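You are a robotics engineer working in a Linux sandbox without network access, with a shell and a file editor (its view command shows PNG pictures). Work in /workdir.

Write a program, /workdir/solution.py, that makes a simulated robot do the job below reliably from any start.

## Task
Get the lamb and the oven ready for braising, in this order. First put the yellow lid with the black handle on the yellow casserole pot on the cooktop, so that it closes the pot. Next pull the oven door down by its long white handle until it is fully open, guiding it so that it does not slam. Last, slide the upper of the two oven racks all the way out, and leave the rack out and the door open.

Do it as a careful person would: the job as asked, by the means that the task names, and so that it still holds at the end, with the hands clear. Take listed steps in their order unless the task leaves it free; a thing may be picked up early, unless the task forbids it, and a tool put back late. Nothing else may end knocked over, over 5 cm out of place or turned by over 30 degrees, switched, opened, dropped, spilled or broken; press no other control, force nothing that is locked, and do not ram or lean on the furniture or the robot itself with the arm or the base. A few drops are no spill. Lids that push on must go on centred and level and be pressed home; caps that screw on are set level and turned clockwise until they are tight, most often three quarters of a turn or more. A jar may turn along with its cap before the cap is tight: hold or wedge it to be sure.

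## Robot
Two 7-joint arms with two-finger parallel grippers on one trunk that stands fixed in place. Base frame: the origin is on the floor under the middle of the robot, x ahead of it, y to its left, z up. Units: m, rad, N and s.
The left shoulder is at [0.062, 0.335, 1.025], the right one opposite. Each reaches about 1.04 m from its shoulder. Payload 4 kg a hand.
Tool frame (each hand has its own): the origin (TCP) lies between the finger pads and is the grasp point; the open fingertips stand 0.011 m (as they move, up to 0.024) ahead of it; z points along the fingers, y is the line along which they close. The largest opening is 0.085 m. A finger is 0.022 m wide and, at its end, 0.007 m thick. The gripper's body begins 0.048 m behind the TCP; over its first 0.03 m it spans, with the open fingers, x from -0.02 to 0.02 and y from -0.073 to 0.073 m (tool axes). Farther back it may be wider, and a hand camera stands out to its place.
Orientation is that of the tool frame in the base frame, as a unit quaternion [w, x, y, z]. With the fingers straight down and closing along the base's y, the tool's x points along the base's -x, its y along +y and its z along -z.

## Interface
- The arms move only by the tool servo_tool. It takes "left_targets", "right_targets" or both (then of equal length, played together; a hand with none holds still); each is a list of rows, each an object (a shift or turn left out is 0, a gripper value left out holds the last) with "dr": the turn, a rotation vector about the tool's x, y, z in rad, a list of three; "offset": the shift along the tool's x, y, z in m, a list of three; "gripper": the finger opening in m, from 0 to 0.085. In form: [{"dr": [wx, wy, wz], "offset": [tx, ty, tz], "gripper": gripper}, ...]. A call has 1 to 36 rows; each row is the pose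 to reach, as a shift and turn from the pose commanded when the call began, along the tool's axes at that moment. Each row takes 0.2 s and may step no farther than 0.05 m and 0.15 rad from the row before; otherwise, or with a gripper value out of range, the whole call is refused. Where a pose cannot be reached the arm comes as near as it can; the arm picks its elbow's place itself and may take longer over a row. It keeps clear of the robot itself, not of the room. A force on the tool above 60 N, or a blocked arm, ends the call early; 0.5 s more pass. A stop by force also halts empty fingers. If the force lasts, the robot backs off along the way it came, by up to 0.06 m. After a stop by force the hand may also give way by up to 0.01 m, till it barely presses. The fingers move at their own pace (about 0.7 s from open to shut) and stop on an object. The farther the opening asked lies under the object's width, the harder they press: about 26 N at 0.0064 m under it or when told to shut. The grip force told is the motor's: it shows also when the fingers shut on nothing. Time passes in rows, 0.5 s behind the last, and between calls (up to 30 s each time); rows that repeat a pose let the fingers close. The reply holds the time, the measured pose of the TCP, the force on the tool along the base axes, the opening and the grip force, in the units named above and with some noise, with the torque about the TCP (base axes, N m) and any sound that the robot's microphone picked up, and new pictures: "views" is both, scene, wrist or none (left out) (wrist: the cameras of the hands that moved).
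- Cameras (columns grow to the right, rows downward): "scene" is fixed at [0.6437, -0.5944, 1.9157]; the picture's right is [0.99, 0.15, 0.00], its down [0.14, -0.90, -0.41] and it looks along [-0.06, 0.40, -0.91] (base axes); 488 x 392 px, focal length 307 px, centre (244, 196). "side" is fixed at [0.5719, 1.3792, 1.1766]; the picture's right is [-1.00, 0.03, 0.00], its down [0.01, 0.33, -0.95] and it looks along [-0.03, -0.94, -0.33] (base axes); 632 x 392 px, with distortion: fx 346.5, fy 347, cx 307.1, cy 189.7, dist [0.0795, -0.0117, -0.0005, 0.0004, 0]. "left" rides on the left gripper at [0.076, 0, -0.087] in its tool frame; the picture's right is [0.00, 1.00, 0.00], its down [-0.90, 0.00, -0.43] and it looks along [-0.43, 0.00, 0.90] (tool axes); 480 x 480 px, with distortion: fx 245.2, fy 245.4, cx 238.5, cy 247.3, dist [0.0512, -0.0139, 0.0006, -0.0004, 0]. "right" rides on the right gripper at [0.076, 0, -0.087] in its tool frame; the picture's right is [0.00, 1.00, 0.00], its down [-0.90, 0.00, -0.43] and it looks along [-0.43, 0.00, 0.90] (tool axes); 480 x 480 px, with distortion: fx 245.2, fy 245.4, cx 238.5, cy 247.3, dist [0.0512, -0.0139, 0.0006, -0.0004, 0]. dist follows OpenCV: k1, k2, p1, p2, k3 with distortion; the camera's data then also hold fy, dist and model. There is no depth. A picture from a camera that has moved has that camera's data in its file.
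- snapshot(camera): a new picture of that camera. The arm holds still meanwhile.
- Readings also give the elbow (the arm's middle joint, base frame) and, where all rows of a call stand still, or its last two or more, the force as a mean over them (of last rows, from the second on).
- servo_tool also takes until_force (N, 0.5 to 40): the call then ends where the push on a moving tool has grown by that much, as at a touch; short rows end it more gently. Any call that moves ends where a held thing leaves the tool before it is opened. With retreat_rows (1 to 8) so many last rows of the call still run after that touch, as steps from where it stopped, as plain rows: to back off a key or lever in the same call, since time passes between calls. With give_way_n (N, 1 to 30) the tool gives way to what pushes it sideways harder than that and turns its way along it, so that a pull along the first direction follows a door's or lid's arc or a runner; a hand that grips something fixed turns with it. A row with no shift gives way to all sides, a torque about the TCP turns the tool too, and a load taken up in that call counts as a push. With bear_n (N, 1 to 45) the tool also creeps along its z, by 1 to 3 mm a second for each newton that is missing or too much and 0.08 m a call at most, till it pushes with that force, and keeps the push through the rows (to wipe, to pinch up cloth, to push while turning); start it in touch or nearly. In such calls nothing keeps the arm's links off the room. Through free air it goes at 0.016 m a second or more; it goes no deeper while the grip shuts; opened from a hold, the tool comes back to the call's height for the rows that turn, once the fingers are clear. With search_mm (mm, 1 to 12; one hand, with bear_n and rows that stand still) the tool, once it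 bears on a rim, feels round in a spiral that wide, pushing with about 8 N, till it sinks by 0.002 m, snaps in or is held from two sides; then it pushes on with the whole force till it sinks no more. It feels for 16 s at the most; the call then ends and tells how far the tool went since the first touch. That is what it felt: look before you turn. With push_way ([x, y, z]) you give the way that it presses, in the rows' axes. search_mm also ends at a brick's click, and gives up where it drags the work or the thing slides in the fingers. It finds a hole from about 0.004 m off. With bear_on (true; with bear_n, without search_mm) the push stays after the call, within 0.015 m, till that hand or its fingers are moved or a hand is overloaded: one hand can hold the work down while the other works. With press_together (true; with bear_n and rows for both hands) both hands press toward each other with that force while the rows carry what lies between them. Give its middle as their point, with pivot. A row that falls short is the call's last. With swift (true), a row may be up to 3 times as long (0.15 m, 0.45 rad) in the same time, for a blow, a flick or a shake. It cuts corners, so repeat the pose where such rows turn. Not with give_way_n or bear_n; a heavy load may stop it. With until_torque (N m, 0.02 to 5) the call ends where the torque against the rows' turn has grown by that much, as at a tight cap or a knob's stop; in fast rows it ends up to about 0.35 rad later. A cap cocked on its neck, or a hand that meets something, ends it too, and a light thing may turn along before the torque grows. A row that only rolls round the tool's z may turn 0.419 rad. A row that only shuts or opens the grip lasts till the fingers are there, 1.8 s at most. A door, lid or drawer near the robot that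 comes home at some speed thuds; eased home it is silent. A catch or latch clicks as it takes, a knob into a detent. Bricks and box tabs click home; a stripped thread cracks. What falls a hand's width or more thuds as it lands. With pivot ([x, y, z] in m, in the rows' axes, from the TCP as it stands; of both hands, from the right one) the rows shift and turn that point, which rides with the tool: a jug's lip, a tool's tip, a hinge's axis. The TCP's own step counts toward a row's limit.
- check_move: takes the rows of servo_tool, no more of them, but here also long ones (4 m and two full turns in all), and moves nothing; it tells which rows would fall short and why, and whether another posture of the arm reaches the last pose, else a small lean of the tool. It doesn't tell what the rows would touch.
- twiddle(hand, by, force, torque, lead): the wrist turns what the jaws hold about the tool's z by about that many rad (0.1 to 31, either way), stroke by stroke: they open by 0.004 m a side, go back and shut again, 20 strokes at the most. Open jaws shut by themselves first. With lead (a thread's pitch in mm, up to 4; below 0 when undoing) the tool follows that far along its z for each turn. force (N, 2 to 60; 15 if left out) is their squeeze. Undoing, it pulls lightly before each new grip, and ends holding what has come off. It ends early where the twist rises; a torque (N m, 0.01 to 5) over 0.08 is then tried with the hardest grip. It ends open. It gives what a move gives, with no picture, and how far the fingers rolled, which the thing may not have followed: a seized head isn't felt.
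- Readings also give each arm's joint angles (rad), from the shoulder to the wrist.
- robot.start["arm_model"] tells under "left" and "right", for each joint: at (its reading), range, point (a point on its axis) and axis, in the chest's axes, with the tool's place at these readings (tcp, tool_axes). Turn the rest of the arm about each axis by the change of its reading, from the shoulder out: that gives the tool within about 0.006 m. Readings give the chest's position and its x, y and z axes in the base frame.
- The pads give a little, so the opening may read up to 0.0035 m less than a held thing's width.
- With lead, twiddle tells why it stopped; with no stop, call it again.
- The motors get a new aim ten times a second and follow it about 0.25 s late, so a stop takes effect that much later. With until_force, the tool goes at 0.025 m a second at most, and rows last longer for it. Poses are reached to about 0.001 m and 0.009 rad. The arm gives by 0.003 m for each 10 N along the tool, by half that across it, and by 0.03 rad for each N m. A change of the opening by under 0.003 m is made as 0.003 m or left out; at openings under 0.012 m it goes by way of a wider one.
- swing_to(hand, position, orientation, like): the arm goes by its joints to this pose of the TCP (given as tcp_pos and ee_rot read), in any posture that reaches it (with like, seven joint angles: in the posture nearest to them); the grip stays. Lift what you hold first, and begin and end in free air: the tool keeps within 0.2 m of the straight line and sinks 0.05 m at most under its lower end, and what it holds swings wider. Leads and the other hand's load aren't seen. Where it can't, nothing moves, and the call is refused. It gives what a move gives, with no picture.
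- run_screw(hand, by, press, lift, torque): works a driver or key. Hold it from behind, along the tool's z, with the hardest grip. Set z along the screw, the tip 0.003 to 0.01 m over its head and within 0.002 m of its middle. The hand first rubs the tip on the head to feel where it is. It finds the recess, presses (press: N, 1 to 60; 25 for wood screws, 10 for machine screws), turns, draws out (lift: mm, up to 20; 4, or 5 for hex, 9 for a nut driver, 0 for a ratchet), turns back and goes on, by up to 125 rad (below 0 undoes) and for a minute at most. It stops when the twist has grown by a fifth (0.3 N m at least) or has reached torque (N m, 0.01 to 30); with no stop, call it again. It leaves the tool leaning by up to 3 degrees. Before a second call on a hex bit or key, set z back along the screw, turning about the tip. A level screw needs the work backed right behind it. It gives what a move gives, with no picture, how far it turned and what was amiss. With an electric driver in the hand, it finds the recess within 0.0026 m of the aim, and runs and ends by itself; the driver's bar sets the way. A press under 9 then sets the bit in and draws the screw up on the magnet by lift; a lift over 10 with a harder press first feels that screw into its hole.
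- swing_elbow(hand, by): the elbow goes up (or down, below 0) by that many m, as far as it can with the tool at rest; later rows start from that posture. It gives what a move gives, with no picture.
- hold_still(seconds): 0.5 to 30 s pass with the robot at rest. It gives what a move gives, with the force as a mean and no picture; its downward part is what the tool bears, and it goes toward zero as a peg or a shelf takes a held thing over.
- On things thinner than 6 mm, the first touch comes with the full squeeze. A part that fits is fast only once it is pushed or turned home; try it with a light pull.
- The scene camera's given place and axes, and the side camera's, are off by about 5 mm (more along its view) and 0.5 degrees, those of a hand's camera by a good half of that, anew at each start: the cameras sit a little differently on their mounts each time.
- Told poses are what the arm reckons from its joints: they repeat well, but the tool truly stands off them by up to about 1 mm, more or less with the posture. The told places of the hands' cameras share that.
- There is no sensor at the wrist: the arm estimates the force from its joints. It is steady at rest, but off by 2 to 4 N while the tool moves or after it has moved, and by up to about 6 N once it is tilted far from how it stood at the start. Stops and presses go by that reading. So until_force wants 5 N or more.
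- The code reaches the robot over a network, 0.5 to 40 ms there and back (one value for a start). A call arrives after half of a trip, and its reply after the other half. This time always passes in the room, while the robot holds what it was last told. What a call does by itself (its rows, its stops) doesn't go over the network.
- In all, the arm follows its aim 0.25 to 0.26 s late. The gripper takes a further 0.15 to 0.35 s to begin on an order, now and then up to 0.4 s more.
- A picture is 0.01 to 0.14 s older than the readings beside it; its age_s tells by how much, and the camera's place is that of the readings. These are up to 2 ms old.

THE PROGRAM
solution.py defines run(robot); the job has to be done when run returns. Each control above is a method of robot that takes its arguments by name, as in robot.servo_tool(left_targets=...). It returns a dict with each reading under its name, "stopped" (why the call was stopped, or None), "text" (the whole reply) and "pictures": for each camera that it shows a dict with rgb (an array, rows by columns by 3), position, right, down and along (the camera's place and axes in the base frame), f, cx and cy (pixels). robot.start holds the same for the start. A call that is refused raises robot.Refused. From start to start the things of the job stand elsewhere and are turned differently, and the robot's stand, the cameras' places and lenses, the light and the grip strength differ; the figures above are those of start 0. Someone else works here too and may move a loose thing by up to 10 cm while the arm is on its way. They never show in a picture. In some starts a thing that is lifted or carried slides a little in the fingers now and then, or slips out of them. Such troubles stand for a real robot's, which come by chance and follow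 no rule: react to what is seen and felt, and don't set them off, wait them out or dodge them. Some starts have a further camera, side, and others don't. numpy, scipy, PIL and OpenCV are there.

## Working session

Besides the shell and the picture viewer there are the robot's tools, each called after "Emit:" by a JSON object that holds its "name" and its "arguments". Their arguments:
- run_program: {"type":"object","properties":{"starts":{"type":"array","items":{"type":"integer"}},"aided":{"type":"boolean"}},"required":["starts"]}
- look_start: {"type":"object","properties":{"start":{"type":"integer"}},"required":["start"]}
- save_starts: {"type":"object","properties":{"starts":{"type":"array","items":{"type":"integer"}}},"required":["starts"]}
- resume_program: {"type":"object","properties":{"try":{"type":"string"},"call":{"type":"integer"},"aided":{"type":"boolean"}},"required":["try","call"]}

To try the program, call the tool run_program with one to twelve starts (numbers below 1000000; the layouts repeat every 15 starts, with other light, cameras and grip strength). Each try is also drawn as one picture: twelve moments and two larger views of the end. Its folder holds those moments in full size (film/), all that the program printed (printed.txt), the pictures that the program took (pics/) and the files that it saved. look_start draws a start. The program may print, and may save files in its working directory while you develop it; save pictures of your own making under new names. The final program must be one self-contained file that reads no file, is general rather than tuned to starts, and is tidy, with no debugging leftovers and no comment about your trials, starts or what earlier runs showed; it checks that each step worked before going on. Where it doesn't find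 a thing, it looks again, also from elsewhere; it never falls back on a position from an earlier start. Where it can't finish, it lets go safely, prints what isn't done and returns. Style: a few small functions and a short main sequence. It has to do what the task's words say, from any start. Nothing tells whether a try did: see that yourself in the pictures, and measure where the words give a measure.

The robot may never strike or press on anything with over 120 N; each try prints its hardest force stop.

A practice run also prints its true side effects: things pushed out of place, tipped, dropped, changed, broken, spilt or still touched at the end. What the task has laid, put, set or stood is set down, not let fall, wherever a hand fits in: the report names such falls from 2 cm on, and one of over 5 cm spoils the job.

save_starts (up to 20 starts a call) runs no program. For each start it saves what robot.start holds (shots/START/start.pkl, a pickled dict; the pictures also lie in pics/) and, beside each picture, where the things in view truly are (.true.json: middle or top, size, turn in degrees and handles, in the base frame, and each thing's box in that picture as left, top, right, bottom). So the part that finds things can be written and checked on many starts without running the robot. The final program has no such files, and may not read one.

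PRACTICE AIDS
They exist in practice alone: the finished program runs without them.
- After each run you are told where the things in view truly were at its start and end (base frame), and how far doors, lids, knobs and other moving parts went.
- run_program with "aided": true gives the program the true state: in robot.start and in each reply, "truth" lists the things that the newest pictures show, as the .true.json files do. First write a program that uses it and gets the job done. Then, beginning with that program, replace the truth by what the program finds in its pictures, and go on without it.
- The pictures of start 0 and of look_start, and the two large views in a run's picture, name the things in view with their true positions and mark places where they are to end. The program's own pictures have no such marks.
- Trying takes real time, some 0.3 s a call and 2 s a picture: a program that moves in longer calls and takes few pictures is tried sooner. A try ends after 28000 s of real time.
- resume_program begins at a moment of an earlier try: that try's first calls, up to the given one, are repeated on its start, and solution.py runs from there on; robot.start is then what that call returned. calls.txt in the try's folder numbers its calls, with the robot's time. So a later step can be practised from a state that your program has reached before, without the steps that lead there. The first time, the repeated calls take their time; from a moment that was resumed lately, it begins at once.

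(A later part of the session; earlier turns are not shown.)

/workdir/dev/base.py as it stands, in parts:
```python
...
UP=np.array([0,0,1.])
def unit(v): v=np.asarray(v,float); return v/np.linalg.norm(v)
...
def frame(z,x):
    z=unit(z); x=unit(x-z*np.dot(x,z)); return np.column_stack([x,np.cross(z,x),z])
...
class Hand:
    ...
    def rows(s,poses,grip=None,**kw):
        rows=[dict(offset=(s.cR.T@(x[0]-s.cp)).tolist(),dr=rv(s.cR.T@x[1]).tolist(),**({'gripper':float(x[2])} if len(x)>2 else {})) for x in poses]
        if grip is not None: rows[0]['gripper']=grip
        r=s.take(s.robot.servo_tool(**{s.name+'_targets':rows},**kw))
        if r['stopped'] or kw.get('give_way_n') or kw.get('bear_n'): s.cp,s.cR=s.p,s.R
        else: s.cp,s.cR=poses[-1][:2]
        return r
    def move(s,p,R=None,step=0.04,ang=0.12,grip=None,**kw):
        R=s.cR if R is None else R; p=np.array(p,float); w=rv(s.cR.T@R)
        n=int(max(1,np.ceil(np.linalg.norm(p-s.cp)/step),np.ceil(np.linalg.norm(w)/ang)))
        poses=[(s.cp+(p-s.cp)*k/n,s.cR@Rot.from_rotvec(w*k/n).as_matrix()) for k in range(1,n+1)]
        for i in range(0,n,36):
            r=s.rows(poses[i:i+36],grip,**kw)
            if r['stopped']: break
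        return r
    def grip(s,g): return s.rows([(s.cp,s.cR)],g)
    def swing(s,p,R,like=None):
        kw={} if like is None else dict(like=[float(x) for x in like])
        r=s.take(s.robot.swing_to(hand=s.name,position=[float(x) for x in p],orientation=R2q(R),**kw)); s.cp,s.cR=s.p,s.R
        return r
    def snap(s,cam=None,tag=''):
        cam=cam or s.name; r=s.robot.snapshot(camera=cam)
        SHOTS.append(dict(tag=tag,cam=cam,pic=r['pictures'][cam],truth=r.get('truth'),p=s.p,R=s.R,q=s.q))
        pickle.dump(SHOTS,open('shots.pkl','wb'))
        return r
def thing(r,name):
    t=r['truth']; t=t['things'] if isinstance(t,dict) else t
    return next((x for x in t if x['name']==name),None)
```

```bash
cd /workdir; cat > dev/e12.py <<'E'
def lean(az,tilt):
    d=np.array([np.cos(az),np.sin(az),0]); return frame(d*np.sin(tilt)-UP*np.cos(tilt),d*np.cos(tilt)+UP*np.sin(tilt))
def run(robot):
    L=Hand(robot,'left');H=Hand(robot,'right')
    last={}
    def see(r):
        for nm in ('casserole lid','casserole pot'):
            t=thing(r,nm)
            if t: last[nm]=t
        return last.get('casserole lid'),last.get('casserole pot')
    lid,pot=see(robot.start)
    def rep(tag,hand=H):
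        l,p=see(hand.snap(tag=tag)); e=np.array(l['centre'])-p['centre']; g=np.array(l['handles'][0])-H.p
        print(tag,'lid',l['centre'],l['yaw'],l['tilt'],'pot',p['centre'][:2],p['yaw'],'off %.4f %.4f'%(e@dd,e@ee),'inhand',g@H.R,'op',H.op,'F',H.F,H.r['stopped'] or '',[x for x in H.r['text'].split('\n') if x.startswith(('right hand','sound'))]); return l,p
    L.swing([0.55,0.33,1.17],lean(np.radians(-30),np.radians(48)),like=[-0.7,0.1,-0.3,1.7,-0.8,0.9,1.2]); r=L.snap(tag='survey'); lid,pot=see(r)
    d=thing(r,'oven door'); piv=np.array(d['pivot']); a=-unit(d['axis']); n=np.cross(UP,a); O=piv*[1,1,0]
    paz=np.radians(pot['yaw']+180); pc=np.array(pot['centre']); dd=np.array([np.cos(paz),np.sin(paz),0]); ee=np.cross(UP,dd)
    L.move(O+n*0.38+UP*0.95,frame(-n-UP*0.5,UP)); L.snap(tag='front')
    L.move(L.cp+UP*0.2); L.move(pc+ee*0.32+UP*0.12,frame(-ee-UP*0.25,UP)); lid,pot=rep('obs',L)
    H.move(H.cp,lean(np.radians(100),0))
    for dz in (0.2,0.08):
        laz=paz+(np.radians(lid['yaw'])-paz+np.pi/2)%np.pi-np.pi/2; h=np.array(lid['handles'][0])
        H.move(h+UP*dz,lean(laz,0)); lid,pot=rep(f'over{dz}')
    laz=paz+(np.radians(lid['yaw'])-paz+np.pi/2)%np.pi-np.pi/2; h=np.array(lid['handles'][0])
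    H.move(h+UP*0.05,lean(laz,0)); H.move(h,step=0.02); H.grip(0); rep('grip')
    H.move(h+UP*0.015,step=0.01)
    st=O-a*0.55-n*0.17+UP*h[2]
    H.move(st+UP*0.015,lean(paz,0),step=0.03); rep('stage')
    H.move(st-UP*0.002,step=0.005)
    H.grip(0.085); H.move(st+UP*0.09); lid,pot=rep('staged'); st=np.array(lid['handles'][0])
    laz=paz+(np.radians(lid['yaw'])-paz+np.pi/2)%np.pi-np.pi/2
    T=lean(paz,np.radians(60)); off=-dd*0.02+UP*0.008
    H.move(st+off+UP*0.07,lean(laz,np.radians(60))); lid,pot=rep('tilt7')
    H.move(st+off,step=0.02); H.grip(0); rep('grip2')
    H.move(H.cp+UP*0.14,T,step=0.02); lid,pot=rep('lift2'); pc=np.array(pot['centre'])
    top=np.r_[pc[:2],1.089]+off
    H.move(top-dd*0.19+UP*0.03,step=0.02); rep('hover'); rep('Lhover',L)
    H.move(top-dd*0.15+UP*0.01,step=0.01)
    H.move(top+UP*0.008,step=0.008); lid,pot=rep('slid',L)
    e=np.array(pot['centre'])-lid['centre']; top=top+e*[1,1,0]
    H.move(top,step=0.004)
    H.rows([(top+0.004*(dd*np.cos(t)+ee*np.sin(t)),T) for t in np.linspace(0,2*np.pi,13)]+[(top,T)]); rep('wiggled',L)
    H.grip(0.05); H.move(H.cp+UP*0.05-dd*0.03); H.move(H.cp+UP*0.08-dd*0.12,grip=0.085); rep('back'); rep('Lback',L)
E
cat dev/base.py dev/e12.py > solution.py
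```

```text
(no output)
```

Emit:
{"name": "run_program", "arguments": {"starts": [0,1,3,4,5,6,7,8,9,10,11,12], "aided": true}}

```text
start 0: the program ran to its end; ended at 65 s after 46 calls; force stops 0; side effects: casserole lid was dropped, not set down; casserole lid was let fall 9 cm into its place; picture: runs/021_start0/film.png
truly, at the start (base frame, m): casserole lid middle [0.435, -0.354, 0.952], turned 27.0 degrees; casserole pot middle [0.922, -0.38, 0.97], turned -150.0 degrees; oven door middle [0.834, 0.057, 0.516], turned to -0.0 degrees (shut 0.0, open 88.0); front right burner knob middle [0.597, -0.144, 0.848], turned to 0.0 degrees (shut 0.0, open 190.0)
truly, at the end (base frame, m): casserole lid middle [0.635, -0.467, 0.996], turned 32.0 degrees; casserole pot middle [0.923, -0.38, 0.97], turned -150.0 degrees; oven door middle [0.834, 0.057, 0.516], turned to -0.0 degrees (shut 0.0, open 88.0); back right burner knob middle [0.667, -0.073, 0.848], turned to 0.0 degrees (shut 0.0, open 190.0); onion wedge middle [0.872, -0.328, 0.969], turned -2.0 degrees; onion wedge middle [0.918, -0.302, 0.968], turned 25.0 degrees; lamb shank middle [0.91, -0.426, 0.952], turned 31.0 degrees; onion wedge middle [0.952, -0.343, 0.981], turned 167.0 degrees; front right burner knob middle [0.597, -0.144, 0.848], turned to 0.0 degrees (shut 0.0, open 190.0); lamb shank middle [0.873, -0.366, 0.952], turned -146.0 degrees; oven dial middle [0.816, 0.075, 0.848], turned to 0.0 degrees (shut 0.0, open 240.0); lamb shank middle [0.99, -0.338, 0.956], turned 117.0 degrees
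truly, parts that move: oven door turns from 0 (shut) to 88 (open) degrees: -0 at the start, -0 to -0 on the way, -0 at the end; front right burner knob turns from 0 (shut) to 190 (open) degrees: 0 at the start, 0 to 0 on the way, 0 at the end; oven dial turns from 0 (shut) to 240 (open) degrees: 0 at the start, 0 to 0 on the way, 0 at the end; back right burner knob turns from 0 (shut) to 190 (open) degrees: 0 at the start, 0 to 0 on the way, 0 at the end; back left burner knob turns from 0 (shut) to 190 (open) degrees: 0 at the start, 0 to 0 on the way, 0 at the end; top kitchen unit drawer slides from 0 (shut) to 635 (open) mm: 0 at the start, 0 to 0 on the way, 0 at the end; second kitchen unit drawer slides from 0 (shut) to 635 (open) mm: 0 at the start, 0 to 0 on the way, 0 at the end
obs lid [0.435, -0.354, 0.952] 27.0 0 pot [0.922, -0.38] -150.0 off -0.4088 0.2660 inhand [-0.084  -0.2197  0.2003] op 0.0853 F [0. 0. 0.]  []
over0.2 lid [0.435, -0.354, 0.952] 27.0 0 pot [0.922, -0.38] -150.0 off -0.4088 0.2660 inhand [ 0.001  -0.0002  0.2004] op 0.0853 F [ 1.7 -1.2 -1. ]  []
over0.08 lid [0.435, -0.354, 0.952] 27.0 0 pot [0.922, -0.38] -150.0 off -0.4088 0.2660 inhand [0.0004 0.0002 0.0801] op 0.0853 F [ 0.2 -0.6 -0.1]  []
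grip lid [0.435, -0.354, 0.952] 27.0 0 pot [0.922, -0.38] -150.0 off -0.4088 0.2660 inhand [-0.0001  0.0003  0.0002] op 0.0216 F [-1.6  0.6  0.5]  []
stage lid [0.556, -0.444, 0.961] 30.0 0 pot [0.922, -0.38] -150.0 off -0.3490 0.1276 inhand [-0.0006  0.0013  0.0057] op 0.0216 F [  0.3   1.3 -16.5]  []
staged lid [0.556, -0.443, 0.952] 30.0 0 pot [0.922, -0.38] -150.0 off -0.3485 0.1284 inhand [0.0006 0.0003 0.0899] op 0.0848 F [-1.2  0.5 -0.6]  []
tilt7 lid [0.556, -0.443, 0.952] 30.0 0 pot [0.922, -0.38] -150.0 off -0.3485 0.1284 inhand [-0.0587 -0.0001  0.0562] op 0.0848 F [-1.2  0.9  1. ]  []
grip2 lid [0.556, -0.443, 0.952] 30.0 0 pot [0.922, -0.38] -150.0 off -0.3485 0.1284 inhand [0.003 0.001 0.021] op 0.0221 F [-3.   1.8  0.4]  []
lift2 lid [0.557, -0.444, 1.089] 30.0 1 pot [0.922, -0.38] -150.0 off -0.3481 0.1271 inhand [0.0031 0.0014 0.0211] op 0.0221 F [ -0.1   0.8 -14.9]  []
hover lid [0.634, -0.464, 0.997] 31.0 21 pot [0.923, -0.38] -150.0 off -0.2923 0.0718 inhand [-0.1029 -0.0243  0.0269] op 0.0 F [0.4 1.3 1.7] stopped in row 7 (right hand): the held thing left the tool; the commanded pose is now the measured one []
Lhover lid [0.635, -0.466, 0.996] 32.0 21 pot [0.923, -0.38] -150.0 off -0.2924 0.0695 inhand [-0.1042 -0.0189  0.0267] op 0.0 F [0.4 1.3 1.7] stopped in row 7 (right hand): the held thing left the tool; the commanded pose is now the measured one []
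slid lid [0.635, -0.467, 0.996] 32.0 21 pot [0.923, -0.38] -150.0 off -0.2929 0.0687 inhand [-0.2102 -0.0708 -0.2055] op 0.0 F [-0.3  0.1  0.8]  []
wiggled lid [0.635, -0.467, 0.996] 32.0 21 pot [0.923, -0.38] -150.0 off -0.2929 0.0687 inhand [-0.2385 -0.0803 -0.2719] op 0.0 F [-0.1 -0.3  1.1]  []
back lid [0.635, -0.467, 0.996] 32.0 21 pot [0.923, -0.38] -150.0 off -0.2929 0.0687 inhand [-0.2768 -0.0795 -0.0773] op 0.0853 F [0.  0.5 2.1]  []
Lback lid [0.635, -0.467, 0.996] 32.0 21 pot [0.923, -0.38] -150.0 off -0.2929 0.0687 inhand [-0.2768 -0.0795 -0.0773] op 0.0853 F [0.  0.5 2.1]  []

start 1: the program ran to its end; ended at 62 s after 44 calls; force stops 0; side effects: none; picture: runs/021_start1/film.png
truly, at the start (base frame, m): casserole lid middle [0.302, -0.441, 0.952], turned 33.0 degrees; casserole pot middle [0.958, -0.345, 0.97], turned -150.0 degrees; oven door middle [0.869, 0.092, 0.516], turned to -0.0 degrees (shut 0.0, open 88.0); front right burner knob middle [0.632, -0.109, 0.848], turned to 0.0 degrees (shut 0.0, open 190.0)
truly, at the end (base frame, m): casserole lid middle [0.97, -0.341, 1.06], turned 29.0 degrees; casserole pot middle [0.982, -0.334, 0.97], turned -151.0 degrees; oven door middle [0.869, 0.092, 0.516], turned to -0.0 degrees (shut 0.0, open 88.0); back right burner knob middle [0.703, -0.038, 0.848], turned to 0.0 degrees (shut 0.0, open 190.0); front right burner knob middle [0.632, -0.109, 0.848], turned to 0.0 degrees (shut 0.0, open 190.0); oven dial middle [0.851, 0.111, 0.848], turned to 0.0 degrees (shut 0.0, open 240.0); pink cutting board middle [0.672, -0.672, 0.922], turned -135.0 degrees
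truly, parts that move: oven door turns from 0 (shut) to 88 (open) degrees: -0 at the start, -0 to -0 on the way, -0 at the end; front right burner knob turns from 0 (shut) to 190 (open) degrees: 0 at the start, 0 to 0 on the way, 0 at the end; oven dial turns from 0 (shut) to 240 (open) degrees: 0 at the start, 0 to 0 on the way, 0 at the end; back left burner knob turns from 0 (shut) to 190 (open) degrees: 0 at the start, 0 to 0 on the way, 0 at the end; back right burner knob turns from 0 (shut) to 190 (open) degrees: 0 at the start, 0 to 0 on the way, 0 at the end; top kitchen unit drawer slides from 0 (shut) to 635 (open) mm: 0 at the start, 0 to 0 on the way, 0 at the end; second kitchen unit drawer slides from 0 (shut) to 635 (open) mm: 0 at the start, 0 to 0 on the way, 0 at the end
obs lid [0.302, -0.441, 0.952] 33.0 0 pot [0.958, -0.345] -150.0 off -0.6161 0.2449 inhand [ 0.061  -0.3425  0.2003] op 0.0851 F [0. 0. 0.]  []
over0.2 lid [0.302, -0.441, 0.952] 33.0 0 pot [0.958, -0.345] -150.0 off -0.6161 0.2449 inhand [ 0.0009 -0.0008  0.2002] op 0.0851 F [-2.8  0.9 -0.2]  []
over0.08 lid [0.302, -0.441, 0.952] 33.0 0 pot [0.958, -0.345] -150.0 off -0.6161 0.2449 inhand [ 0.0004 -0.0007  0.08  ] op 0.0851 F [-2.4  2.1 -2.5]  []
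grip lid [0.302, -0.441, 0.952] 33.0 0 pot [0.958, -0.345] -150.0 off -0.6161 0.2449 inhand [0.0006 0.0005 0.0002] op 0.0216 F [-3.2  5.  -0.7]  []
stage lid [0.591, -0.407, 0.968] 30.0 0 pot [0.958, -0.345] -150.0 off -0.3488 0.1298 inhand [ 0.0012 -0.     -0.0003] op 0.0216 F [ -3.1   1.8 -18.1]  []
staged lid [0.591, -0.407, 0.952] 30.0 0 pot [0.958, -0.345] -150.0 off -0.3488 0.1298 inhand [0.0004 0.0013 0.0906] op 0.0851 F [-1.8  2.6  0.1]  []
tilt7 lid [0.591, -0.407, 0.952] 30.0 0 pot [0.958, -0.345] -150.0 off -0.3488 0.1298 inhand [-0.0585 -0.0003  0.0564] op 0.0851 F [-3.4  1.5 -0.1]  []
grip2 lid [0.591, -0.407, 0.952] 30.0 0 pot [0.958, -0.345] -150.0 off -0.3488 0.1298 inhand [ 0.003  -0.      0.0214] op 0.0221 F [-2.9  0.6 -0.3]  []
lift2 lid [0.592, -0.406, 1.093] 30.0 1 pot [0.958, -0.345] -150.0 off -0.3475 0.1302 inhand [0.0038 0.     0.022 ] op 0.0221 F [ -1.3   1.1 -15.9]  []
hover lid [0.794, -0.441, 1.088] 30.0 1 pot [0.958, -0.345] -150.0 off -0.1900 -0.0011 inhand [0.0038 0.     0.0213] op 0.0221 F [ -3.4  -0.2 -16.8]  []
Lhover lid [0.794, -0.441, 1.088] 30.0 1 pot [0.958, -0.345] -150.0 off -0.1900 -0.0011 inhand [0.0038 0.     0.0213] op 0.0221 F [ -3.4  -0.2 -16.8]  []
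slid lid [0.956, -0.348, 1.06] 30.0 1 pot [0.968, -0.341] -150.0 off -0.0139 -0.0001 inhand [0.0036 0.0005 0.0211] op 0.0221 F [-9.9 -2.7 -5.9]  []
wiggled lid [0.97, -0.341, 1.06] 29.0 1 pot [0.982, -0.334] -151.0 off -0.0139 -0.0001 inhand [ 0.0032 -0.0005  0.0211] op 0.0221 F [-0.6 -2.  -5.5]  []
back lid [0.97, -0.341, 1.06] 29.0 1 pot [0.982, -0.334] -151.0 off -0.0139 -0.0001 inhand [-0.0319  0.0023  0.214 ] op 0.0851 F [-4.   1.9  0. ]  []
Lback lid [0.97, -0.341, 1.06] 29.0 1 pot [0.982, -0.334] -151.0 off -0.0139 -0.0001 inhand [-0.0319  0.0023  0.214 ] op 0.0851 F [-4.   1.9  0. ]  []

start 3: the program ran to its end; ended at 58 s after 44 calls; force stops 0; side effects: none; picture: runs/021_start3/film.png
truly, at the start (base frame, m): casserole lid middle [0.488, -0.479, 0.952], turned -161.0 degrees; casserole pot middle [0.922, -0.38, 0.97], turned -150.0 degrees; oven door middle [0.834, 0.057, 0.516], turned to -0.0 degrees (shut 0.0, open 88.0); front right burner knob middle [0.597, -0.144, 0.848], turned to 0.0 degrees (shut 0.0, open 190.0)
truly, at the end (base frame, m): casserole lid middle [0.934, -0.375, 1.06], turned -151.0 degrees; casserole pot middle [0.946, -0.368, 0.97], turned -151.0 degrees; oven door middle [0.834, 0.057, 0.516], turned to -0.0 degrees (shut 0.0, open 88.0); back right burner knob middle [0.667, -0.073, 0.848], turned to 0.0 degrees (shut 0.0, open 190.0); front right burner knob middle [0.597, -0.144, 0.848], turned to 0.0 degrees (shut 0.0, open 190.0); oven dial middle [0.816, 0.075, 0.848], turned to 0.0 degrees (shut 0.0, open 240.0); pink cutting board middle [0.637, -0.707, 0.922], turned -135.0 degrees
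truly, parts that move: oven door turns from 0 (shut) to 88 (open) degrees: -0 at the start, -0 to -0 on the way, -0 at the end; front right burner knob turns from 0 (shut) to 190 (open) degrees: 0 at the start, 0 to 0 on the way, 0 at the end; oven dial turns from 0 (shut) to 240 (open) degrees: 0 at the start, 0 to 0 on the way, 0 at the end; back right burner knob turns from 0 (shut) to 190 (open) degrees: 0 at the start, 0 to 0 on the way, 0 at the end; back left burner knob turns from 0 (shut) to 190 (open) degrees: 0 at the start, 0 to 0 on the way, 0 at the end; top kitchen unit drawer slides from 0 (shut) to 635 (open) mm: 0 at the start, 0 to 0 on the way, 0 at the end; second kitchen unit drawer slides from 0 (shut) to 635 (open) mm: 0 at the start, 0 to 0 on the way, 0 at the end
obs lid [0.488, -0.479, 0.952] -161.0 0 pot [0.922, -0.38] -150.0 off -0.4254 0.1313 inhand [-0.14   -0.336   0.2008] op 0.0851 F [0. 0. 0.]  []
over0.2 lid [0.488, -0.479, 0.952] -161.0 0 pot [0.922, -0.38] -150.0 off -0.4254 0.1313 inhand [0.0007 0.0009 0.1994] op 0.0851 F [ 0.4 -1.6 -0.5]  []
over0.08 lid [0.488, -0.479, 0.952] -161.0 0 pot [0.922, -0.38] -150.0 off -0.4254 0.1313 inhand [0.     0.0002 0.0798] op 0.0851 F [-0.2 -1.1  0.5]  []
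grip lid [0.488, -0.479, 0.952] -161.0 0 pot [0.922, -0.38] -150.0 off -0.4254 0.1313 inhand [ 0.0004 -0.0004 -0.    ] op 0.0215 F [-0.8 -3.2  1.6]  []
stage lid [0.556, -0.442, 0.967] -150.0 0 pot [0.922, -0.38] -150.0 off -0.3480 0.1293 inhand [ 0.001  -0.0002 -0.0008] op 0.0215 F [ -0.4  -1.2 -17.1]  []
staged lid [0.555, -0.442, 0.952] -150.0 0 pot [0.922, -0.38] -150.0 off -0.3488 0.1298 inhand [ 0.0003 -0.0003  0.0901] op 0.0851 F [ 0.  -1.7 -0.7]  []
tilt7 lid [0.555, -0.442, 0.952] -150.0 0 pot [0.922, -0.38] -150.0 off -0.3488 0.1298 inhand [-0.0574 -0.0005  0.0566] op 0.0851 F [ 0.1 -2.7 -0.7]  []
grip2 lid [0.555, -0.442, 0.952] -150.0 0 pot [0.922, -0.38] -150.0 off -0.3488 0.1298 inhand [ 0.0036 -0.0002  0.0214] op 0.0218 F [-2.9 -3.4 -0.5]  []
lift2 lid [0.556, -0.442, 1.092] -150.0 0 pot [0.922, -0.38] -150.0 off -0.3480 0.1293 inhand [ 0.0035 -0.0008  0.0216] op 0.0218 F [ -0.3  -1.8 -17.3]  []
hover lid [0.758, -0.476, 1.089] -150.0 0 pot [0.922, -0.38] -150.0 off -0.1900 -0.0011 inhand [0.0036 0.0002 0.0218] op 0.0218 F [ -0.3  -1.3 -17.1]  []
Lhover lid [0.758, -0.475, 1.089] -150.0 0 pot [0.922, -0.38] -150.0 off -0.1895 -0.0003 inhand [ 0.0039 -0.0007  0.0223] op 0.0218 F [ -0.3  -1.3 -17.1]  []
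slid lid [0.921, -0.383, 1.06] -150.0 1 pot [0.933, -0.376] -150.0 off -0.0139 -0.0001 inhand [ 0.004  -0.0006  0.0216] op 0.0218 F [ -5.3  -5.5 -11. ]  []
wiggled lid [0.935, -0.375, 1.06] -151.0 1 pot [0.946, -0.368] -151.0 off -0.0130 -0.0006 inhand [ 0.0036 -0.0002  0.0213] op 0.0218 F [ 2.7 -4.  -8.7]  []
back lid [0.934, -0.375, 1.06] -151.0 1 pot [0.946, -0.368] -151.0 off -0.0139 -0.0001 inhand [-0.0304  0.0011  0.2153] op 0.0851 F [ 0.4 -2.  -0.4]  []
Lback lid [0.934, -0.375, 1.06] -151.0 1 pot [0.946, -0.368] -151.0 off -0.0139 -0.0001 inhand [-0.0304  0.0011  0.2153] op 0.0851 F [ 0.4 -2.  -0.4]  []

start 4: the program ran to its end; ended at 61 s after 44 calls; force stops 0; side effects: none; picture: runs/021_start4/film.png
truly, at the start (base frame, m): casserole lid middle [0.506, -0.341, 0.952], turned -107.0 degrees; casserole pot middle [0.922, -0.38, 0.97], turned -150.0 degrees; oven door middle [0.834, 0.057, 0.516], turned to -0.0 degrees (shut 0.0, open 88.0); front right burner knob middle [0.597, -0.144, 0.848], turned to 0.0 degrees (shut 0.0, open 190.0)
truly, at the end (base frame, m): casserole lid middle [0.923, -0.381, 1.058], turned -150.0 degrees; casserole pot middle [0.923, -0.38, 0.97], turned -150.0 degrees; oven door middle [0.834, 0.057, 0.516], turned to -0.0 degrees (shut 0.0, open 88.0); back right burner knob middle [0.667, -0.073, 0.848], turned to 0.0 degrees (shut 0.0, open 190.0); front right burner knob middle [0.597, -0.144, 0.848], turned to 0.0 degrees (shut 0.0, open 190.0); oven dial middle [0.816, 0.075, 0.848], turned to 0.0 degrees (shut 0.0, open 240.0); pink cutting board middle [0.637, -0.707, 0.922], turned -135.0 degrees
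truly, parts that move: oven door turns from 0 (shut) to 88 (open) degrees: -0 at the start, -0 to -0 on the way, -0 at the end; front right burner knob turns from 0 (shut) to 190 (open) degrees: 0 at the start, 0 to 0 on the way, 0 at the end; oven dial turns from 0 (shut) to 240 (open) degrees: 0 at the start, 0 to 0 on the way, 0 at the end; back right burner knob turns from 0 (shut) to 190 (open) degrees: 0 at the start, 0 to 0 on the way, 0 at the end; back left burner knob turns from 0 (shut) to 190 (open) degrees: 0 at the start, 0 to 0 on the way, 0 at the end; top kitchen unit drawer slides from 0 (shut) to 635 (open) mm: 0 at the start, 0 to 0 on the way, 0 at the end; second kitchen unit drawer slides from 0 (shut) to 635 (open) mm: 0 at the start, 0 to 0 on the way, 0 at the end
obs lid [0.506, -0.341, 0.952] -107.0 0 pot [0.922, -0.38] -150.0 off -0.3408 0.2418 inhand [-0.1569 -0.2006  0.2006] op 0.0853 F [0. 0. 0.]  []
over0.2 lid [0.506, -0.341, 0.952] -107.0 0 pot [0.922, -0.38] -150.0 off -0.3408 0.2418 inhand [-0.0002 -0.      0.2001] op 0.0853 F [-0.8 -0.6  0. ]  []
over0.08 lid [0.506, -0.341, 0.952] -107.0 0 pot [0.922, -0.38] -150.0 off -0.3408 0.2418 inhand [ 0.0004 -0.0003  0.08  ] op 0.0853 F [-0.1 -0.4  2.4]  []
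grip lid [0.506, -0.341, 0.952] -107.0 0 pot [0.922, -0.38] -150.0 off -0.3408 0.2418 inhand [ 0.0007 -0.0001 -0.    ] op 0.0215 F [-0.2 -0.6  1.2]  []
stage lid [0.556, -0.442, 0.967] -150.0 0 pot [0.922, -0.38] -150.0 off -0.3480 0.1293 inhand [ 0.0011 -0.0002 -0.0004] op 0.0215 F [ -0.7   0.1 -15.4]  []
staged lid [0.555, -0.442, 0.952] -150.0 0 pot [0.922, -0.38] -150.0 off -0.3488 0.1298 inhand [ 0.0004 -0.0005  0.0902] op 0.0853 F [0.3 0.3 1.4]  []
tilt7 lid [0.555, -0.442, 0.952] -150.0 0 pot [0.922, -0.38] -150.0 off -0.3488 0.1298 inhand [-0.0573 -0.0002  0.0563] op 0.0853 F [-1.5 -0.5  2.5]  []
grip2 lid [0.555, -0.442, 0.952] -150.0 0 pot [0.922, -0.38] -150.0 off -0.3488 0.1298 inhand [ 0.003  -0.0002  0.0217] op 0.022 F [-0.8  0.8  2.3]  []
lift2 lid [0.555, -0.442, 1.087] -150.0 1 pot [0.922, -0.38] -150.0 off -0.3488 0.1298 inhand [0.0025 0.0002 0.0232] op 0.022 F [  0.    1.7 -15.1]  []
hover lid [0.757, -0.476, 1.086] -150.0 1 pot [0.922, -0.38] -150.0 off -0.1909 -0.0006 inhand [ 0.0021 -0.0001  0.0232] op 0.022 F [  0.1   1.2 -14.6]  []
Lhover lid [0.758, -0.476, 1.086] -150.0 1 pot [0.922, -0.38] -150.0 off -0.1900 -0.0011 inhand [ 0.0021 -0.0001  0.0232] op 0.022 F [  0.1   1.2 -14.6]  []
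slid lid [0.922, -0.38, 1.058] -150.0 0 pot [0.923, -0.38] -150.0 off -0.0009 0.0005 inhand [-0.0002  0.0002  0.0223] op 0.022 F [-0.6  0.4 -5.3]  []
wiggled lid [0.923, -0.381, 1.058] -150.0 0 pot [0.923, -0.38] -150.0 off -0.0005 -0.0009 inhand [-0.0001  0.0002  0.0233] op 0.022 F [ 0.5  0.5 -6.5]  []
back lid [0.923, -0.381, 1.058] -150.0 0 pot [0.923, -0.38] -150.0 off -0.0005 -0.0009 inhand [-0.0356  0.0003  0.2167] op 0.0853 F [-0.9  1.8  1.3]  []
Lback lid [0.923, -0.381, 1.058] -150.0 0 pot [0.923, -0.38] -150.0 off -0.0005 -0.0009 inhand [-0.0356  0.0003  0.2167] op 0.0853 F [-0.9  1.8  1.3]  []

start 5: the program ran to its end; ended at 58 s after 44 calls; force stops 0; side effects: none; picture: runs/021_start5/film.png
truly, at the start (base frame, m): casserole lid middle [0.454, -0.287, 0.952], turned 55.0 degrees; casserole pot middle [0.922, -0.38, 0.97], turned -150.0 degrees; oven door middle [0.834, 0.057, 0.516], turned to -0.0 degrees (shut 0.0, open 88.0); front right burner knob middle [0.597, -0.144, 0.848], turned to 0.0 degrees (shut 0.0, open 190.0)
truly, at the end (base frame, m): casserole lid middle [0.926, -0.379, 1.058], turned 30.0 degrees; casserole pot middle [0.925, -0.379, 0.97], turned -150.0 degrees; oven door middle [0.834, 0.057, 0.516], turned to -0.0 degrees (shut 0.0, open 88.0); back right burner knob middle [0.667, -0.073, 0.848], turned to 0.0 degrees (shut 0.0, open 190.0); front right burner knob middle [0.597, -0.144, 0.848], turned to 0.0 degrees (shut 0.0, open 190.0); oven dial middle [0.816, 0.075, 0.848], turned to 0.0 degrees (shut 0.0, open 240.0); pink cutting board middle [0.636, -0.707, 0.922], turned -135.0 degrees
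truly, parts that move: oven door turns from 0 (shut) to 88 (open) degrees: -0 at the start, -0 to -0 on the way, -0 at the end; front right burner knob turns from 0 (shut) to 190 (open) degrees: 0 at the start, 0 to 0 on the way, 0 at the end; oven dial turns from 0 (shut) to 240 (open) degrees: 0 at the start, 0 to 0 on the way, 0 at the end; back left burner knob turns from 0 (shut) to 190 (open) degrees: 0 at the start, 0 to 0 on the way, 0 at the end; back right burner knob turns from 0 (shut) to 190 (open) degrees: 0 at the start, 0 to 0 on the way, 0 at the end; top kitchen unit drawer slides from 0 (shut) to 635 (open) mm: 0 at the start, 0 to 0 on the way, 0 at the end; second kitchen unit drawer slides from 0 (shut) to 635 (open) mm: 0 at the start, 0 to 0 on the way, 0 at the end
obs lid [0.454, -0.287, 0.952] 55.0 0 pot [0.922, -0.38] -150.0 off -0.3588 0.3145 inhand [-0.0908 -0.188   0.2003] op 0.0853 F [0. 0. 0.]  []
over0.2 lid [0.454, -0.287, 0.952] 55.0 0 pot [0.922, -0.38] -150.0 off -0.3588 0.3145 inhand [0.0003 0.0009 0.2004] op 0.0853 F [ 1.1  0.5 -0.1]  []
over0.08 lid [0.454, -0.287, 0.952] 55.0 0 pot [0.922, -0.38] -150.0 off -0.3588 0.3145 inhand [0.0009 0.0007 0.0804] op 0.0853 F [ 0.8 -2.   0.8]  []
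grip lid [0.454, -0.287, 0.952] 55.0 0 pot [0.922, -0.38] -150.0 off -0.3588 0.3145 inhand [0.0006 0.0002 0.0001] op 0.0216 F [1.3 0.  1.6]  []
stage lid [0.556, -0.442, 0.967] 30.0 0 pot [0.922, -0.38] -150.0 off -0.3480 0.1293 inhand [ 0.0007 -0.0004 -0.0005] op 0.0216 F [  1.   -0.6 -14.9]  []
staged lid [0.556, -0.442, 0.952] 30.0 0 pot [0.922, -0.38] -150.0 off -0.3480 0.1293 inhand [ 0.0007 -0.0001  0.0908] op 0.0853 F [ 0.5 -0.6 -1.2]  []
tilt7 lid [0.556, -0.442, 0.952] 30.0 0 pot [0.922, -0.38] -150.0 off -0.3480 0.1293 inhand [-0.058   0.0004  0.0567] op 0.0853 F [3.3 1.  0.4]  []
grip2 lid [0.556, -0.442, 0.952] 30.0 0 pot [0.922, -0.38] -150.0 off -0.3480 0.1293 inhand [0.0031 0.0003 0.0214] op 0.022 F [ 3.7  1.2 -0.3]  []
lift2 lid [0.556, -0.442, 1.092] 30.0 1 pot [0.922, -0.38] -150.0 off -0.3480 0.1293 inhand [0.0036 0.0003 0.0216] op 0.022 F [  3.7   1.6 -16.4]  []
hover lid [0.758, -0.475, 1.084] 30.0 1 pot [0.922, -0.38] -150.0 off -0.1895 -0.0003 inhand [ 0.004  -0.0001  0.0208] op 0.022 F [  2.6   0.9 -15.6]  []
Lhover lid [0.758, -0.475, 1.084] 30.0 1 pot [0.922, -0.38] -150.0 off -0.1895 -0.0003 inhand [ 0.004  -0.0001  0.0208] op 0.022 F [  2.6   0.9 -15.6]  []
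slid lid [0.921, -0.38, 1.06] 30.0 1 pot [0.925, -0.379] -150.0 off -0.0040 0.0011 inhand [0.0039 0.0001 0.021 ] op 0.022 F [ 0.1  0.4 -8.4]  []
wiggled lid [0.926, -0.379, 1.058] 30.0 0 pot [0.925, -0.379] -150.0 off 0.0009 -0.0005 inhand [ 0.0028 -0.0005  0.0214] op 0.022 F [ 2.8  0.4 -8.6]  []
back lid [0.926, -0.379, 1.058] 30.0 0 pot [0.925, -0.379] -150.0 off 0.0009 -0.0005 inhand [-0.0343 -0.0001  0.2163] op 0.0853 F [ 2.7  1.6 -0.7]  []
Lback lid [0.926, -0.379, 1.058] 30.0 0 pot [0.925, -0.379] -150.0 off 0.0009 -0.0005 inhand [-0.0343 -0.0001  0.2163] op 0.0853 F [ 2.7  1.6 -0.7]  []

start 6: the program ran to its end; ended at 60 s after 44 calls; force stops 1, the hardest at 60 N; side effects: none; picture: runs/021_start6/film.png
truly, at the start (base frame, m): casserole lid middle [0.52, -0.262, 0.952], turned -73.0 degrees; casserole pot middle [0.958, -0.345, 0.97], turned -150.0 degrees; oven door middle [0.869, 0.092, 0.516], turned to -0.0 degrees (shut 0.0, open 88.0); front right burner knob middle [0.632, -0.109, 0.848], turned to 0.0 degrees (shut 0.0, open 190.0)
truly, at the end (base frame, m): casserole lid middle [0.958, -0.346, 1.06], turned -150.0 degrees; casserole pot middle [0.967, -0.341, 0.97], turned -150.0 degrees; oven door middle [0.869, 0.092, 0.516], turned to -0.0 degrees (shut 0.0, open 88.0); back right burner knob middle [0.703, -0.038, 0.848], turned to 0.0 degrees (shut 0.0, open 190.0); front right burner knob middle [0.632, -0.109, 0.848], turned to 0.0 degrees (shut 0.0, open 190.0); oven dial middle [0.851, 0.111, 0.848], turned to 0.0 degrees (shut 0.0, open 240.0); pink cutting board middle [0.672, -0.672, 0.922], turned -135.0 degrees
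truly, parts that move: oven door turns from 0 (shut) to 88 (open) degrees: -0 at the start, -0 to -0 on the way, -0 at the end; front right burner knob turns from 0 (shut) to 190 (open) degrees: 0 at the start, 0 to 0 on the way, 0 at the end; oven dial turns from 0 (shut) to 240 (open) degrees: 0 at the start, 0 to 0 on the way, 0 at the end; back left burner knob turns from 0 (shut) to 190 (open) degrees: 0 at the start, 0 to 0 on the way, 0 at the end; back right burner knob turns from 0 (shut) to 190 (open) degrees: 0 at the start, 0 to 0 on the way, 0 at the end; top kitchen unit drawer slides from 0 (shut) to 635 (open) mm: 0 at the start, 0 to 0 on the way, 0 at the end; second kitchen unit drawer slides from 0 (shut) to 635 (open) mm: 0 at the start, 0 to 0 on the way, 0 at the end
obs lid [0.52, -0.262, 0.952] -73.0 0 pot [0.958, -0.345] -150.0 off -0.3378 0.2909 inhand [-0.1543 -0.1749  0.1998] op 0.0851 F [0. 0. 0.]  []
over0.2 lid [0.52, -0.262, 0.952] -73.0 0 pot [0.958, -0.345] -150.0 off -0.3378 0.2909 inhand [0.0005 0.0003 0.1997] op 0.0851 F [-0.4  0.7  0.8]  []
over0.08 lid [0.518, -0.267, 0.952] -73.0 0 pot [0.958, -0.345] -150.0 off -0.3421 0.2875 inhand [-0.004  -0.0032  0.0794] op 0.0851 F [-0.2  0.2  0.6]  []
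grip lid [0.492, -0.338, 0.952] -74.0 0 pot [0.958, -0.345] -150.0 off -0.4001 0.2391 inhand [-0.0585 -0.0172  0.0303] op 0.0035 F [1.  1.5 2.7] stopped in row 1 (right hand): the force on the tool passed its limit at 60 N (the readings are from after the stop); the commanded pose is now the measured one []
stage lid [0.492, -0.338, 0.952] -74.0 0 pot [0.958, -0.345] -150.0 off -0.4001 0.2391 inhand [-0.0518 -0.1073  0.0146] op 0.0038 F [-0.7  0.5  0.4]  []
staged lid [0.492, -0.338, 0.952] -74.0 0 pot [0.958, -0.345] -150.0 off -0.4001 0.2391 inhand [-0.0515 -0.1081  0.0902] op 0.0851 F [-0.2 -0.1 -0.7]  []
tilt7 lid [0.492, -0.338, 0.952] -74.0 0 pot [0.958, -0.345] -150.0 off -0.4001 0.2391 inhand [-0.0647  0.0197  0.0436] op 0.0851 F [ 0.3 -1.6  1.2]  []
grip2 lid [0.473, -0.34, 0.952] -73.0 0 pot [0.958, -0.345] -150.0 off -0.4175 0.2468 inhand [-0.0034  0.      0.011 ] op 0.022 F [ 3.5 -0.8  3.3]  []
lift2 lid [0.486, -0.34, 1.086] -149.0 12 pot [0.958, -0.345] -150.0 off -0.4063 0.2403 inhand [-0.0066 -0.0005  0.0129] op 0.022 F [  0.1  -1.8 -14.1]  []
hover lid [0.788, -0.44, 1.084] -149.0 11 pot [0.958, -0.345] -150.0 off -0.1947 0.0027 inhand [-0.0062 -0.0014  0.013 ] op 0.022 F [  1.2  -1.4 -14.4]  []
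Lhover lid [0.788, -0.44, 1.084] -149.0 11 pot [0.958, -0.345] -150.0 off -0.1947 0.0027 inhand [-0.0062 -0.0014  0.013 ] op 0.022 F [  1.2  -1.4 -14.4]  []
slid lid [0.945, -0.349, 1.061] -150.0 2 pot [0.958, -0.345] -150.0 off -0.0133 0.0030 inhand [-0.0053 -0.0012  0.0116] op 0.022 F [-1.9 -4.7 -2.5]  []
wiggled lid [0.958, -0.346, 1.06] -150.0 1 pot [0.967, -0.341] -150.0 off -0.0103 0.0002 inhand [-0.0055 -0.0012  0.012 ] op 0.022 F [ 1.6 -3.4 -3.2]  []
back lid [0.958, -0.346, 1.06] -150.0 1 pot [0.967, -0.341] -150.0 off -0.0103 0.0002 inhand [-0.0385 -0.0001  0.202 ] op 0.0851 F [ 1.6 -0.3  2.5]  []
Lback lid [0.958, -0.346, 1.06] -150.0 1 pot [0.967, -0.341] -150.0 off -0.0103 0.0002 inhand [-0.0385 -0.0001  0.202 ] op 0.0851 F [ 1.6 -0.3  2.5]  []

start 7: the program ran to its end; ended at 59 s after 44 calls; force stops 0; side effects: none; picture: runs/021_start7/film.png
truly, at the start (base frame, m): casserole lid middle [0.425, -0.368, 0.952], turned 48.0 degrees; casserole pot middle [0.958, -0.344, 0.97], turned -150.0 degrees; oven door middle [0.869, 0.092, 0.516], turned to -0.0 degrees (shut 0.0, open 88.0); front right burner knob middle [0.632, -0.108, 0.848], turned to 0.0 degrees (shut 0.0, open 190.0)
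truly, at the end (base frame, m): casserole lid middle [0.96, -0.345, 1.058], turned 30.0 degrees; casserole pot middle [0.959, -0.344, 0.97], turned -150.0 degrees; oven door middle [0.869, 0.092, 0.516], turned to -0.0 degrees (shut 0.0, open 88.0); back right burner knob middle [0.703, -0.038, 0.848], turned to 0.0 degrees (shut 0.0, open 190.0); front right burner knob middle [0.632, -0.108, 0.848], turned to 0.0 degrees (shut 0.0, open 190.0); oven dial middle [0.851, 0.111, 0.848], turned to 0.0 degrees (shut 0.0, open 240.0); pink cutting board middle [0.672, -0.672, 0.922], turned -135.0 degrees
truly, parts that move: oven door turns from 0 (shut) to 88 (open) degrees: -0 at the start, -0 to -0 on the way, -0 at the end; front right burner knob turns from 0 (shut) to 190 (open) degrees: 0 at the start, 0 to 0 on the way, 0 at the end; oven dial turns from 0 (shut) to 240 (open) degrees: 0 at the start, 0 to 0 on the way, 0 at the end; back right burner knob turns from 0 (shut) to 190 (open) degrees: 0 at the start, 0 to 0 on the way, 0 at the end; back left burner knob turns from 0 (shut) to 190 (open) degrees: 0 at the start, 0 to 0 on the way, 0 at the end; top kitchen unit drawer slides from 0 (shut) to 635 (open) mm: 0 at the start, 0 to 0 on the way, 0 at the end; second kitchen unit drawer slides from 0 (shut) to 635 (open) mm: 0 at the start, 0 to 0 on the way, 0 at the end
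obs lid [0.425, -0.368, 0.952] 48.0 0 pot [0.958, -0.344] -150.0 off -0.4736 0.2457 inhand [-0.0694 -0.2463  0.2006] op 0.0853 F [0. 0. 0.]  []
over0.2 lid [0.425, -0.368, 0.952] 48.0 0 pot [0.958, -0.344] -150.0 off -0.4736 0.2457 inhand [ 0.0003 -0.0001  0.2002] op 0.0853 F [-0.2 -0.5 -0.9]  []
over0.08 lid [0.425, -0.368, 0.952] 48.0 0 pot [0.958, -0.344] -150.0 off -0.4736 0.2457 inhand [0.0008 0.     0.0802] op 0.0853 F [-0.4 -0.5  0.9]  []
grip lid [0.425, -0.368, 0.952] 48.0 0 pot [0.958, -0.344] -150.0 off -0.4736 0.2457 inhand [-0.0001 -0.     -0.0001] op 0.0216 F [-0.5  0.3 -0.1]  []
stage lid [0.59, -0.407, 0.967] 30.0 0 pot [0.958, -0.344] -150.0 off -0.3502 0.1294 inhand [-0.0006  0.0004  0.0001] op 0.0216 F [  0.5  -1.  -15.8]  []
staged lid [0.59, -0.407, 0.952] 30.0 0 pot [0.958, -0.344] -150.0 off -0.3502 0.1294 inhand [-0.0005  0.0001  0.0903] op 0.0853 F [ 1.3 -0.1 -0.1]  []
tilt7 lid [0.59, -0.407, 0.952] 30.0 0 pot [0.958, -0.344] -150.0 off -0.3502 0.1294 inhand [-0.0579 -0.0007  0.0567] op 0.0853 F [-0.9 -0.2 -2.6]  []
grip2 lid [0.591, -0.407, 0.952] 30.0 0 pot [0.958, -0.344] -150.0 off -0.3493 0.1289 inhand [0.0028 0.0007 0.0222] op 0.0221 F [-2.7 -0.4 -2.6]  []
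lift2 lid [0.591, -0.406, 1.091] 30.0 1 pot [0.958, -0.344] -150.0 off -0.3488 0.1298 inhand [0.0027 0.0008 0.0216] op 0.0221 F [ -1.3  -0.3 -18.2]  []
hover lid [0.794, -0.44, 1.087] 30.0 1 pot [0.958, -0.344] -150.0 off -0.1900 -0.0011 inhand [0.0032 0.0006 0.0221] op 0.0221 F [ -1.   -0.4 -19. ]  []
Lhover lid [0.794, -0.44, 1.087] 30.0 1 pot [0.958, -0.344] -150.0 off -0.1900 -0.0011 inhand [0.0032 0.0006 0.0221] op 0.0221 F [ -1.   -0.4 -19. ]  []
slid lid [0.958, -0.344, 1.058] 30.0 0 pot [0.959, -0.344] -150.0 off -0.0009 0.0005 inhand [0.0014 0.0001 0.0217] op 0.0221 F [-1.8 -1.3 -8.9]  []
wiggled lid [0.96, -0.345, 1.058] 30.0 0 pot [0.959, -0.344] -150.0 off 0.0004 -0.0014 inhand [0.0014 0.0005 0.0224] op 0.0221 F [ 1.4 -0.3 -9.4]  []
back lid [0.96, -0.345, 1.058] 30.0 0 pot [0.959, -0.344] -150.0 off 0.0004 -0.0014 inhand [-0.0331  0.0021  0.2169] op 0.0853 F [-0.9  0.1 -3.4]  []
Lback lid [0.96, -0.345, 1.058] 30.0 0 pot [0.959, -0.344] -150.0 off 0.0004 -0.0014 inhand [-0.0331  0.0021  0.2169] op 0.0853 F [-0.9  0.1 -3.4]  []

start 8: the program ran to its end; ended at 63 s after 44 calls; force stops 0; side effects: none; picture: runs/021_start8/film.png
truly, at the start (base frame, m): casserole lid middle [0.388, -0.37, 0.952], turned 134.0 degrees; casserole pot middle [0.958, -0.344, 0.97], turned -150.0 degrees; oven door middle [0.869, 0.092, 0.516], turned to -0.0 degrees (shut 0.0, open 88.0)
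truly, at the end (base frame, m): casserole lid middle [0.961, -0.344, 1.058], turned -150.0 degrees; casserole pot middle [0.96, -0.343, 0.97], turned -150.0 degrees; oven door middle [0.869, 0.092, 0.516], turned to -0.0 degrees (shut 0.0, open 88.0); back right burner knob middle [0.703, -0.038, 0.848], turned to 0.0 degrees (shut 0.0, open 190.0); front right burner knob middle [0.632, -0.108, 0.848], turned to 0.0 degrees (shut 0.0, open 190.0); oven dial middle [0.851, 0.111, 0.848], turned to 0.0 degrees (shut 0.0, open 240.0); pink cutting board middle [0.672, -0.672, 0.922], turned -135.0 degrees
truly, parts that move: oven door turns from 0 (shut) to 88 (open) degrees: -0 at the start, -0 to -0 on the way, -0 at the end; oven dial turns from 0 (shut) to 240 (open) degrees: 0 at the start, 0 to 0 on the way, 0 at the end; back left burner knob turns from 0 (shut) to 190 (open) degrees: 0 at the start, 0 to 0 on the way, 0 at the end; back right burner knob turns from 0 (shut) to 190 (open) degrees: 0 at the start, 0 to 0 on the way, 0 at the end; front right burner knob turns from 0 (shut) to 190 (open) degrees: 0 at the start, 0 to 0 on the way, 0 at the end; top kitchen unit drawer slides from 0 (shut) to 635 (open) mm: 0 at the start, 0 to 0 on the way, 0 at the end; second kitchen unit drawer slides from 0 (shut) to 635 (open) mm: 0 at the start, 0 to 0 on the way, 0 at the end
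obs lid [0.388, -0.37, 0.952] 134.0 0 pot [0.958, -0.344] -150.0 off -0.5066 0.2625 inhand [-0.0341 -0.2447  0.2347] op 0.0853 F [0. 0. 0.]  []
over0.2 lid [0.388, -0.37, 0.952] 134.0 0 pot [0.958, -0.344] -150.0 off -0.5066 0.2625 inhand [0.     0.0004 0.1996] op 0.0853 F [0.7 0.6 0.2]  []
over0.08 lid [0.388, -0.37, 0.952] 134.0 0 pot [0.958, -0.344] -150.0 off -0.5066 0.2625 inhand [ 0.0006 -0.0002  0.0797] op 0.0853 F [ 0.7 -0.4  0.9]  []
grip lid [0.388, -0.37, 0.952] 134.0 0 pot [0.958, -0.344] -150.0 off -0.5066 0.2625 inhand [-0.0001 -0.0001 -0.0005] op 0.0216 F [ 0.1  0.7 -0.7]  []
stage lid [0.591, -0.405, 0.967] -150.0 0 pot [0.958, -0.344] -150.0 off -0.3483 0.1307 inhand [ 0.0009 -0.0009 -0.0009] op 0.0216 F [  1.4   0.8 -16.7]  []
staged lid [0.591, -0.405, 0.952] -150.0 0 pot [0.958, -0.344] -150.0 off -0.3483 0.1307 inhand [ 0.0015 -0.0009  0.0906] op 0.0853 F [1.9 0.3 0.4]  []
tilt7 lid [0.591, -0.405, 0.952] -150.0 0 pot [0.958, -0.344] -150.0 off -0.3483 0.1307 inhand [-0.058  -0.0001  0.0561] op 0.0853 F [ 2.7  0.9 -2.5]  []
grip2 lid [0.591, -0.405, 0.952] -150.0 0 pot [0.958, -0.344] -150.0 off -0.3483 0.1307 inhand [ 0.0029 -0.0004  0.0207] op 0.022 F [ 0.9  0.5 -0.7]  []
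lift2 lid [0.591, -0.405, 1.091] -150.0 2 pot [0.958, -0.344] -150.0 off -0.3483 0.1307 inhand [ 0.0029 -0.0008  0.0208] op 0.022 F [  1.2   0.9 -17.9]  []
hover lid [0.794, -0.437, 1.088] -150.0 2 pot [0.958, -0.344] -150.0 off -0.1885 0.0015 inhand [ 0.0034 -0.0008  0.021 ] op 0.022 F [  2.3   1.4 -18.4]  []
Lhover lid [0.794, -0.437, 1.088] -150.0 2 pot [0.958, -0.344] -150.0 off -0.1885 0.0015 inhand [ 0.0034 -0.0008  0.021 ] op 0.022 F [  2.3   1.4 -18.4]  []
slid lid [0.957, -0.343, 1.058] -150.0 0 pot [0.96, -0.343] -150.0 off -0.0026 0.0015 inhand [ 0.0012 -0.0014  0.0217] op 0.022 F [  0.4  -0.3 -11.2]  []
wiggled lid [0.961, -0.344, 1.058] -150.0 0 pot [0.96, -0.343] -150.0 off 0.0004 -0.0014 inhand [ 0.0015 -0.0014  0.0213] op 0.022 F [ 5.   0.9 -9. ]  []
back lid [0.961, -0.344, 1.058] -150.0 0 pot [0.96, -0.343] -150.0 off 0.0004 -0.0014 inhand [-0.0356  0.0008  0.2159] op 0.0853 F [ 1.8  1.4 -2.3]  []
Lback lid [0.961, -0.344, 1.058] -150.0 0 pot [0.96, -0.343] -150.0 off 0.0004 -0.0014 inhand [-0.0356  0.0008  0.2159] op 0.0853 F [ 1.8  1.4 -2.3]  []

start 9: the program ran to its end; ended at 56 s after 44 calls; force stops 0; side effects: none; picture: runs/021_start9/film.png
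truly, at the start (base frame, m): casserole lid middle [0.447, -0.454, 0.952], turned 46.0 degrees; casserole pot middle [0.958, -0.345, 0.97], turned -150.0 degrees; oven door middle [0.869, 0.092, 0.516], turned to -0.0 degrees (shut 0.0, open 88.0); front right burner knob middle [0.632, -0.109, 0.848], turned to 0.0 degrees (shut 0.0, open 190.0)
truly, at the end (base frame, m): casserole lid middle [0.963, -0.343, 1.058], turned 30.0 degrees; casserole pot middle [0.962, -0.343, 0.97], turned -150.0 degrees; oven door middle [0.869, 0.092, 0.516], turned to -0.0 degrees (shut 0.0, open 88.0); back right burner knob middle [0.703, -0.038, 0.848], turned to 0.0 degrees (shut 0.0, open 190.0); front right burner knob middle [0.632, -0.109, 0.848], turned to 0.0 degrees (shut 0.0, open 190.0); oven dial middle [0.851, 0.111, 0.848], turned to 0.0 degrees (shut 0.0, open 240.0); pink cutting board middle [0.672, -0.672, 0.922], turned -135.0 degrees
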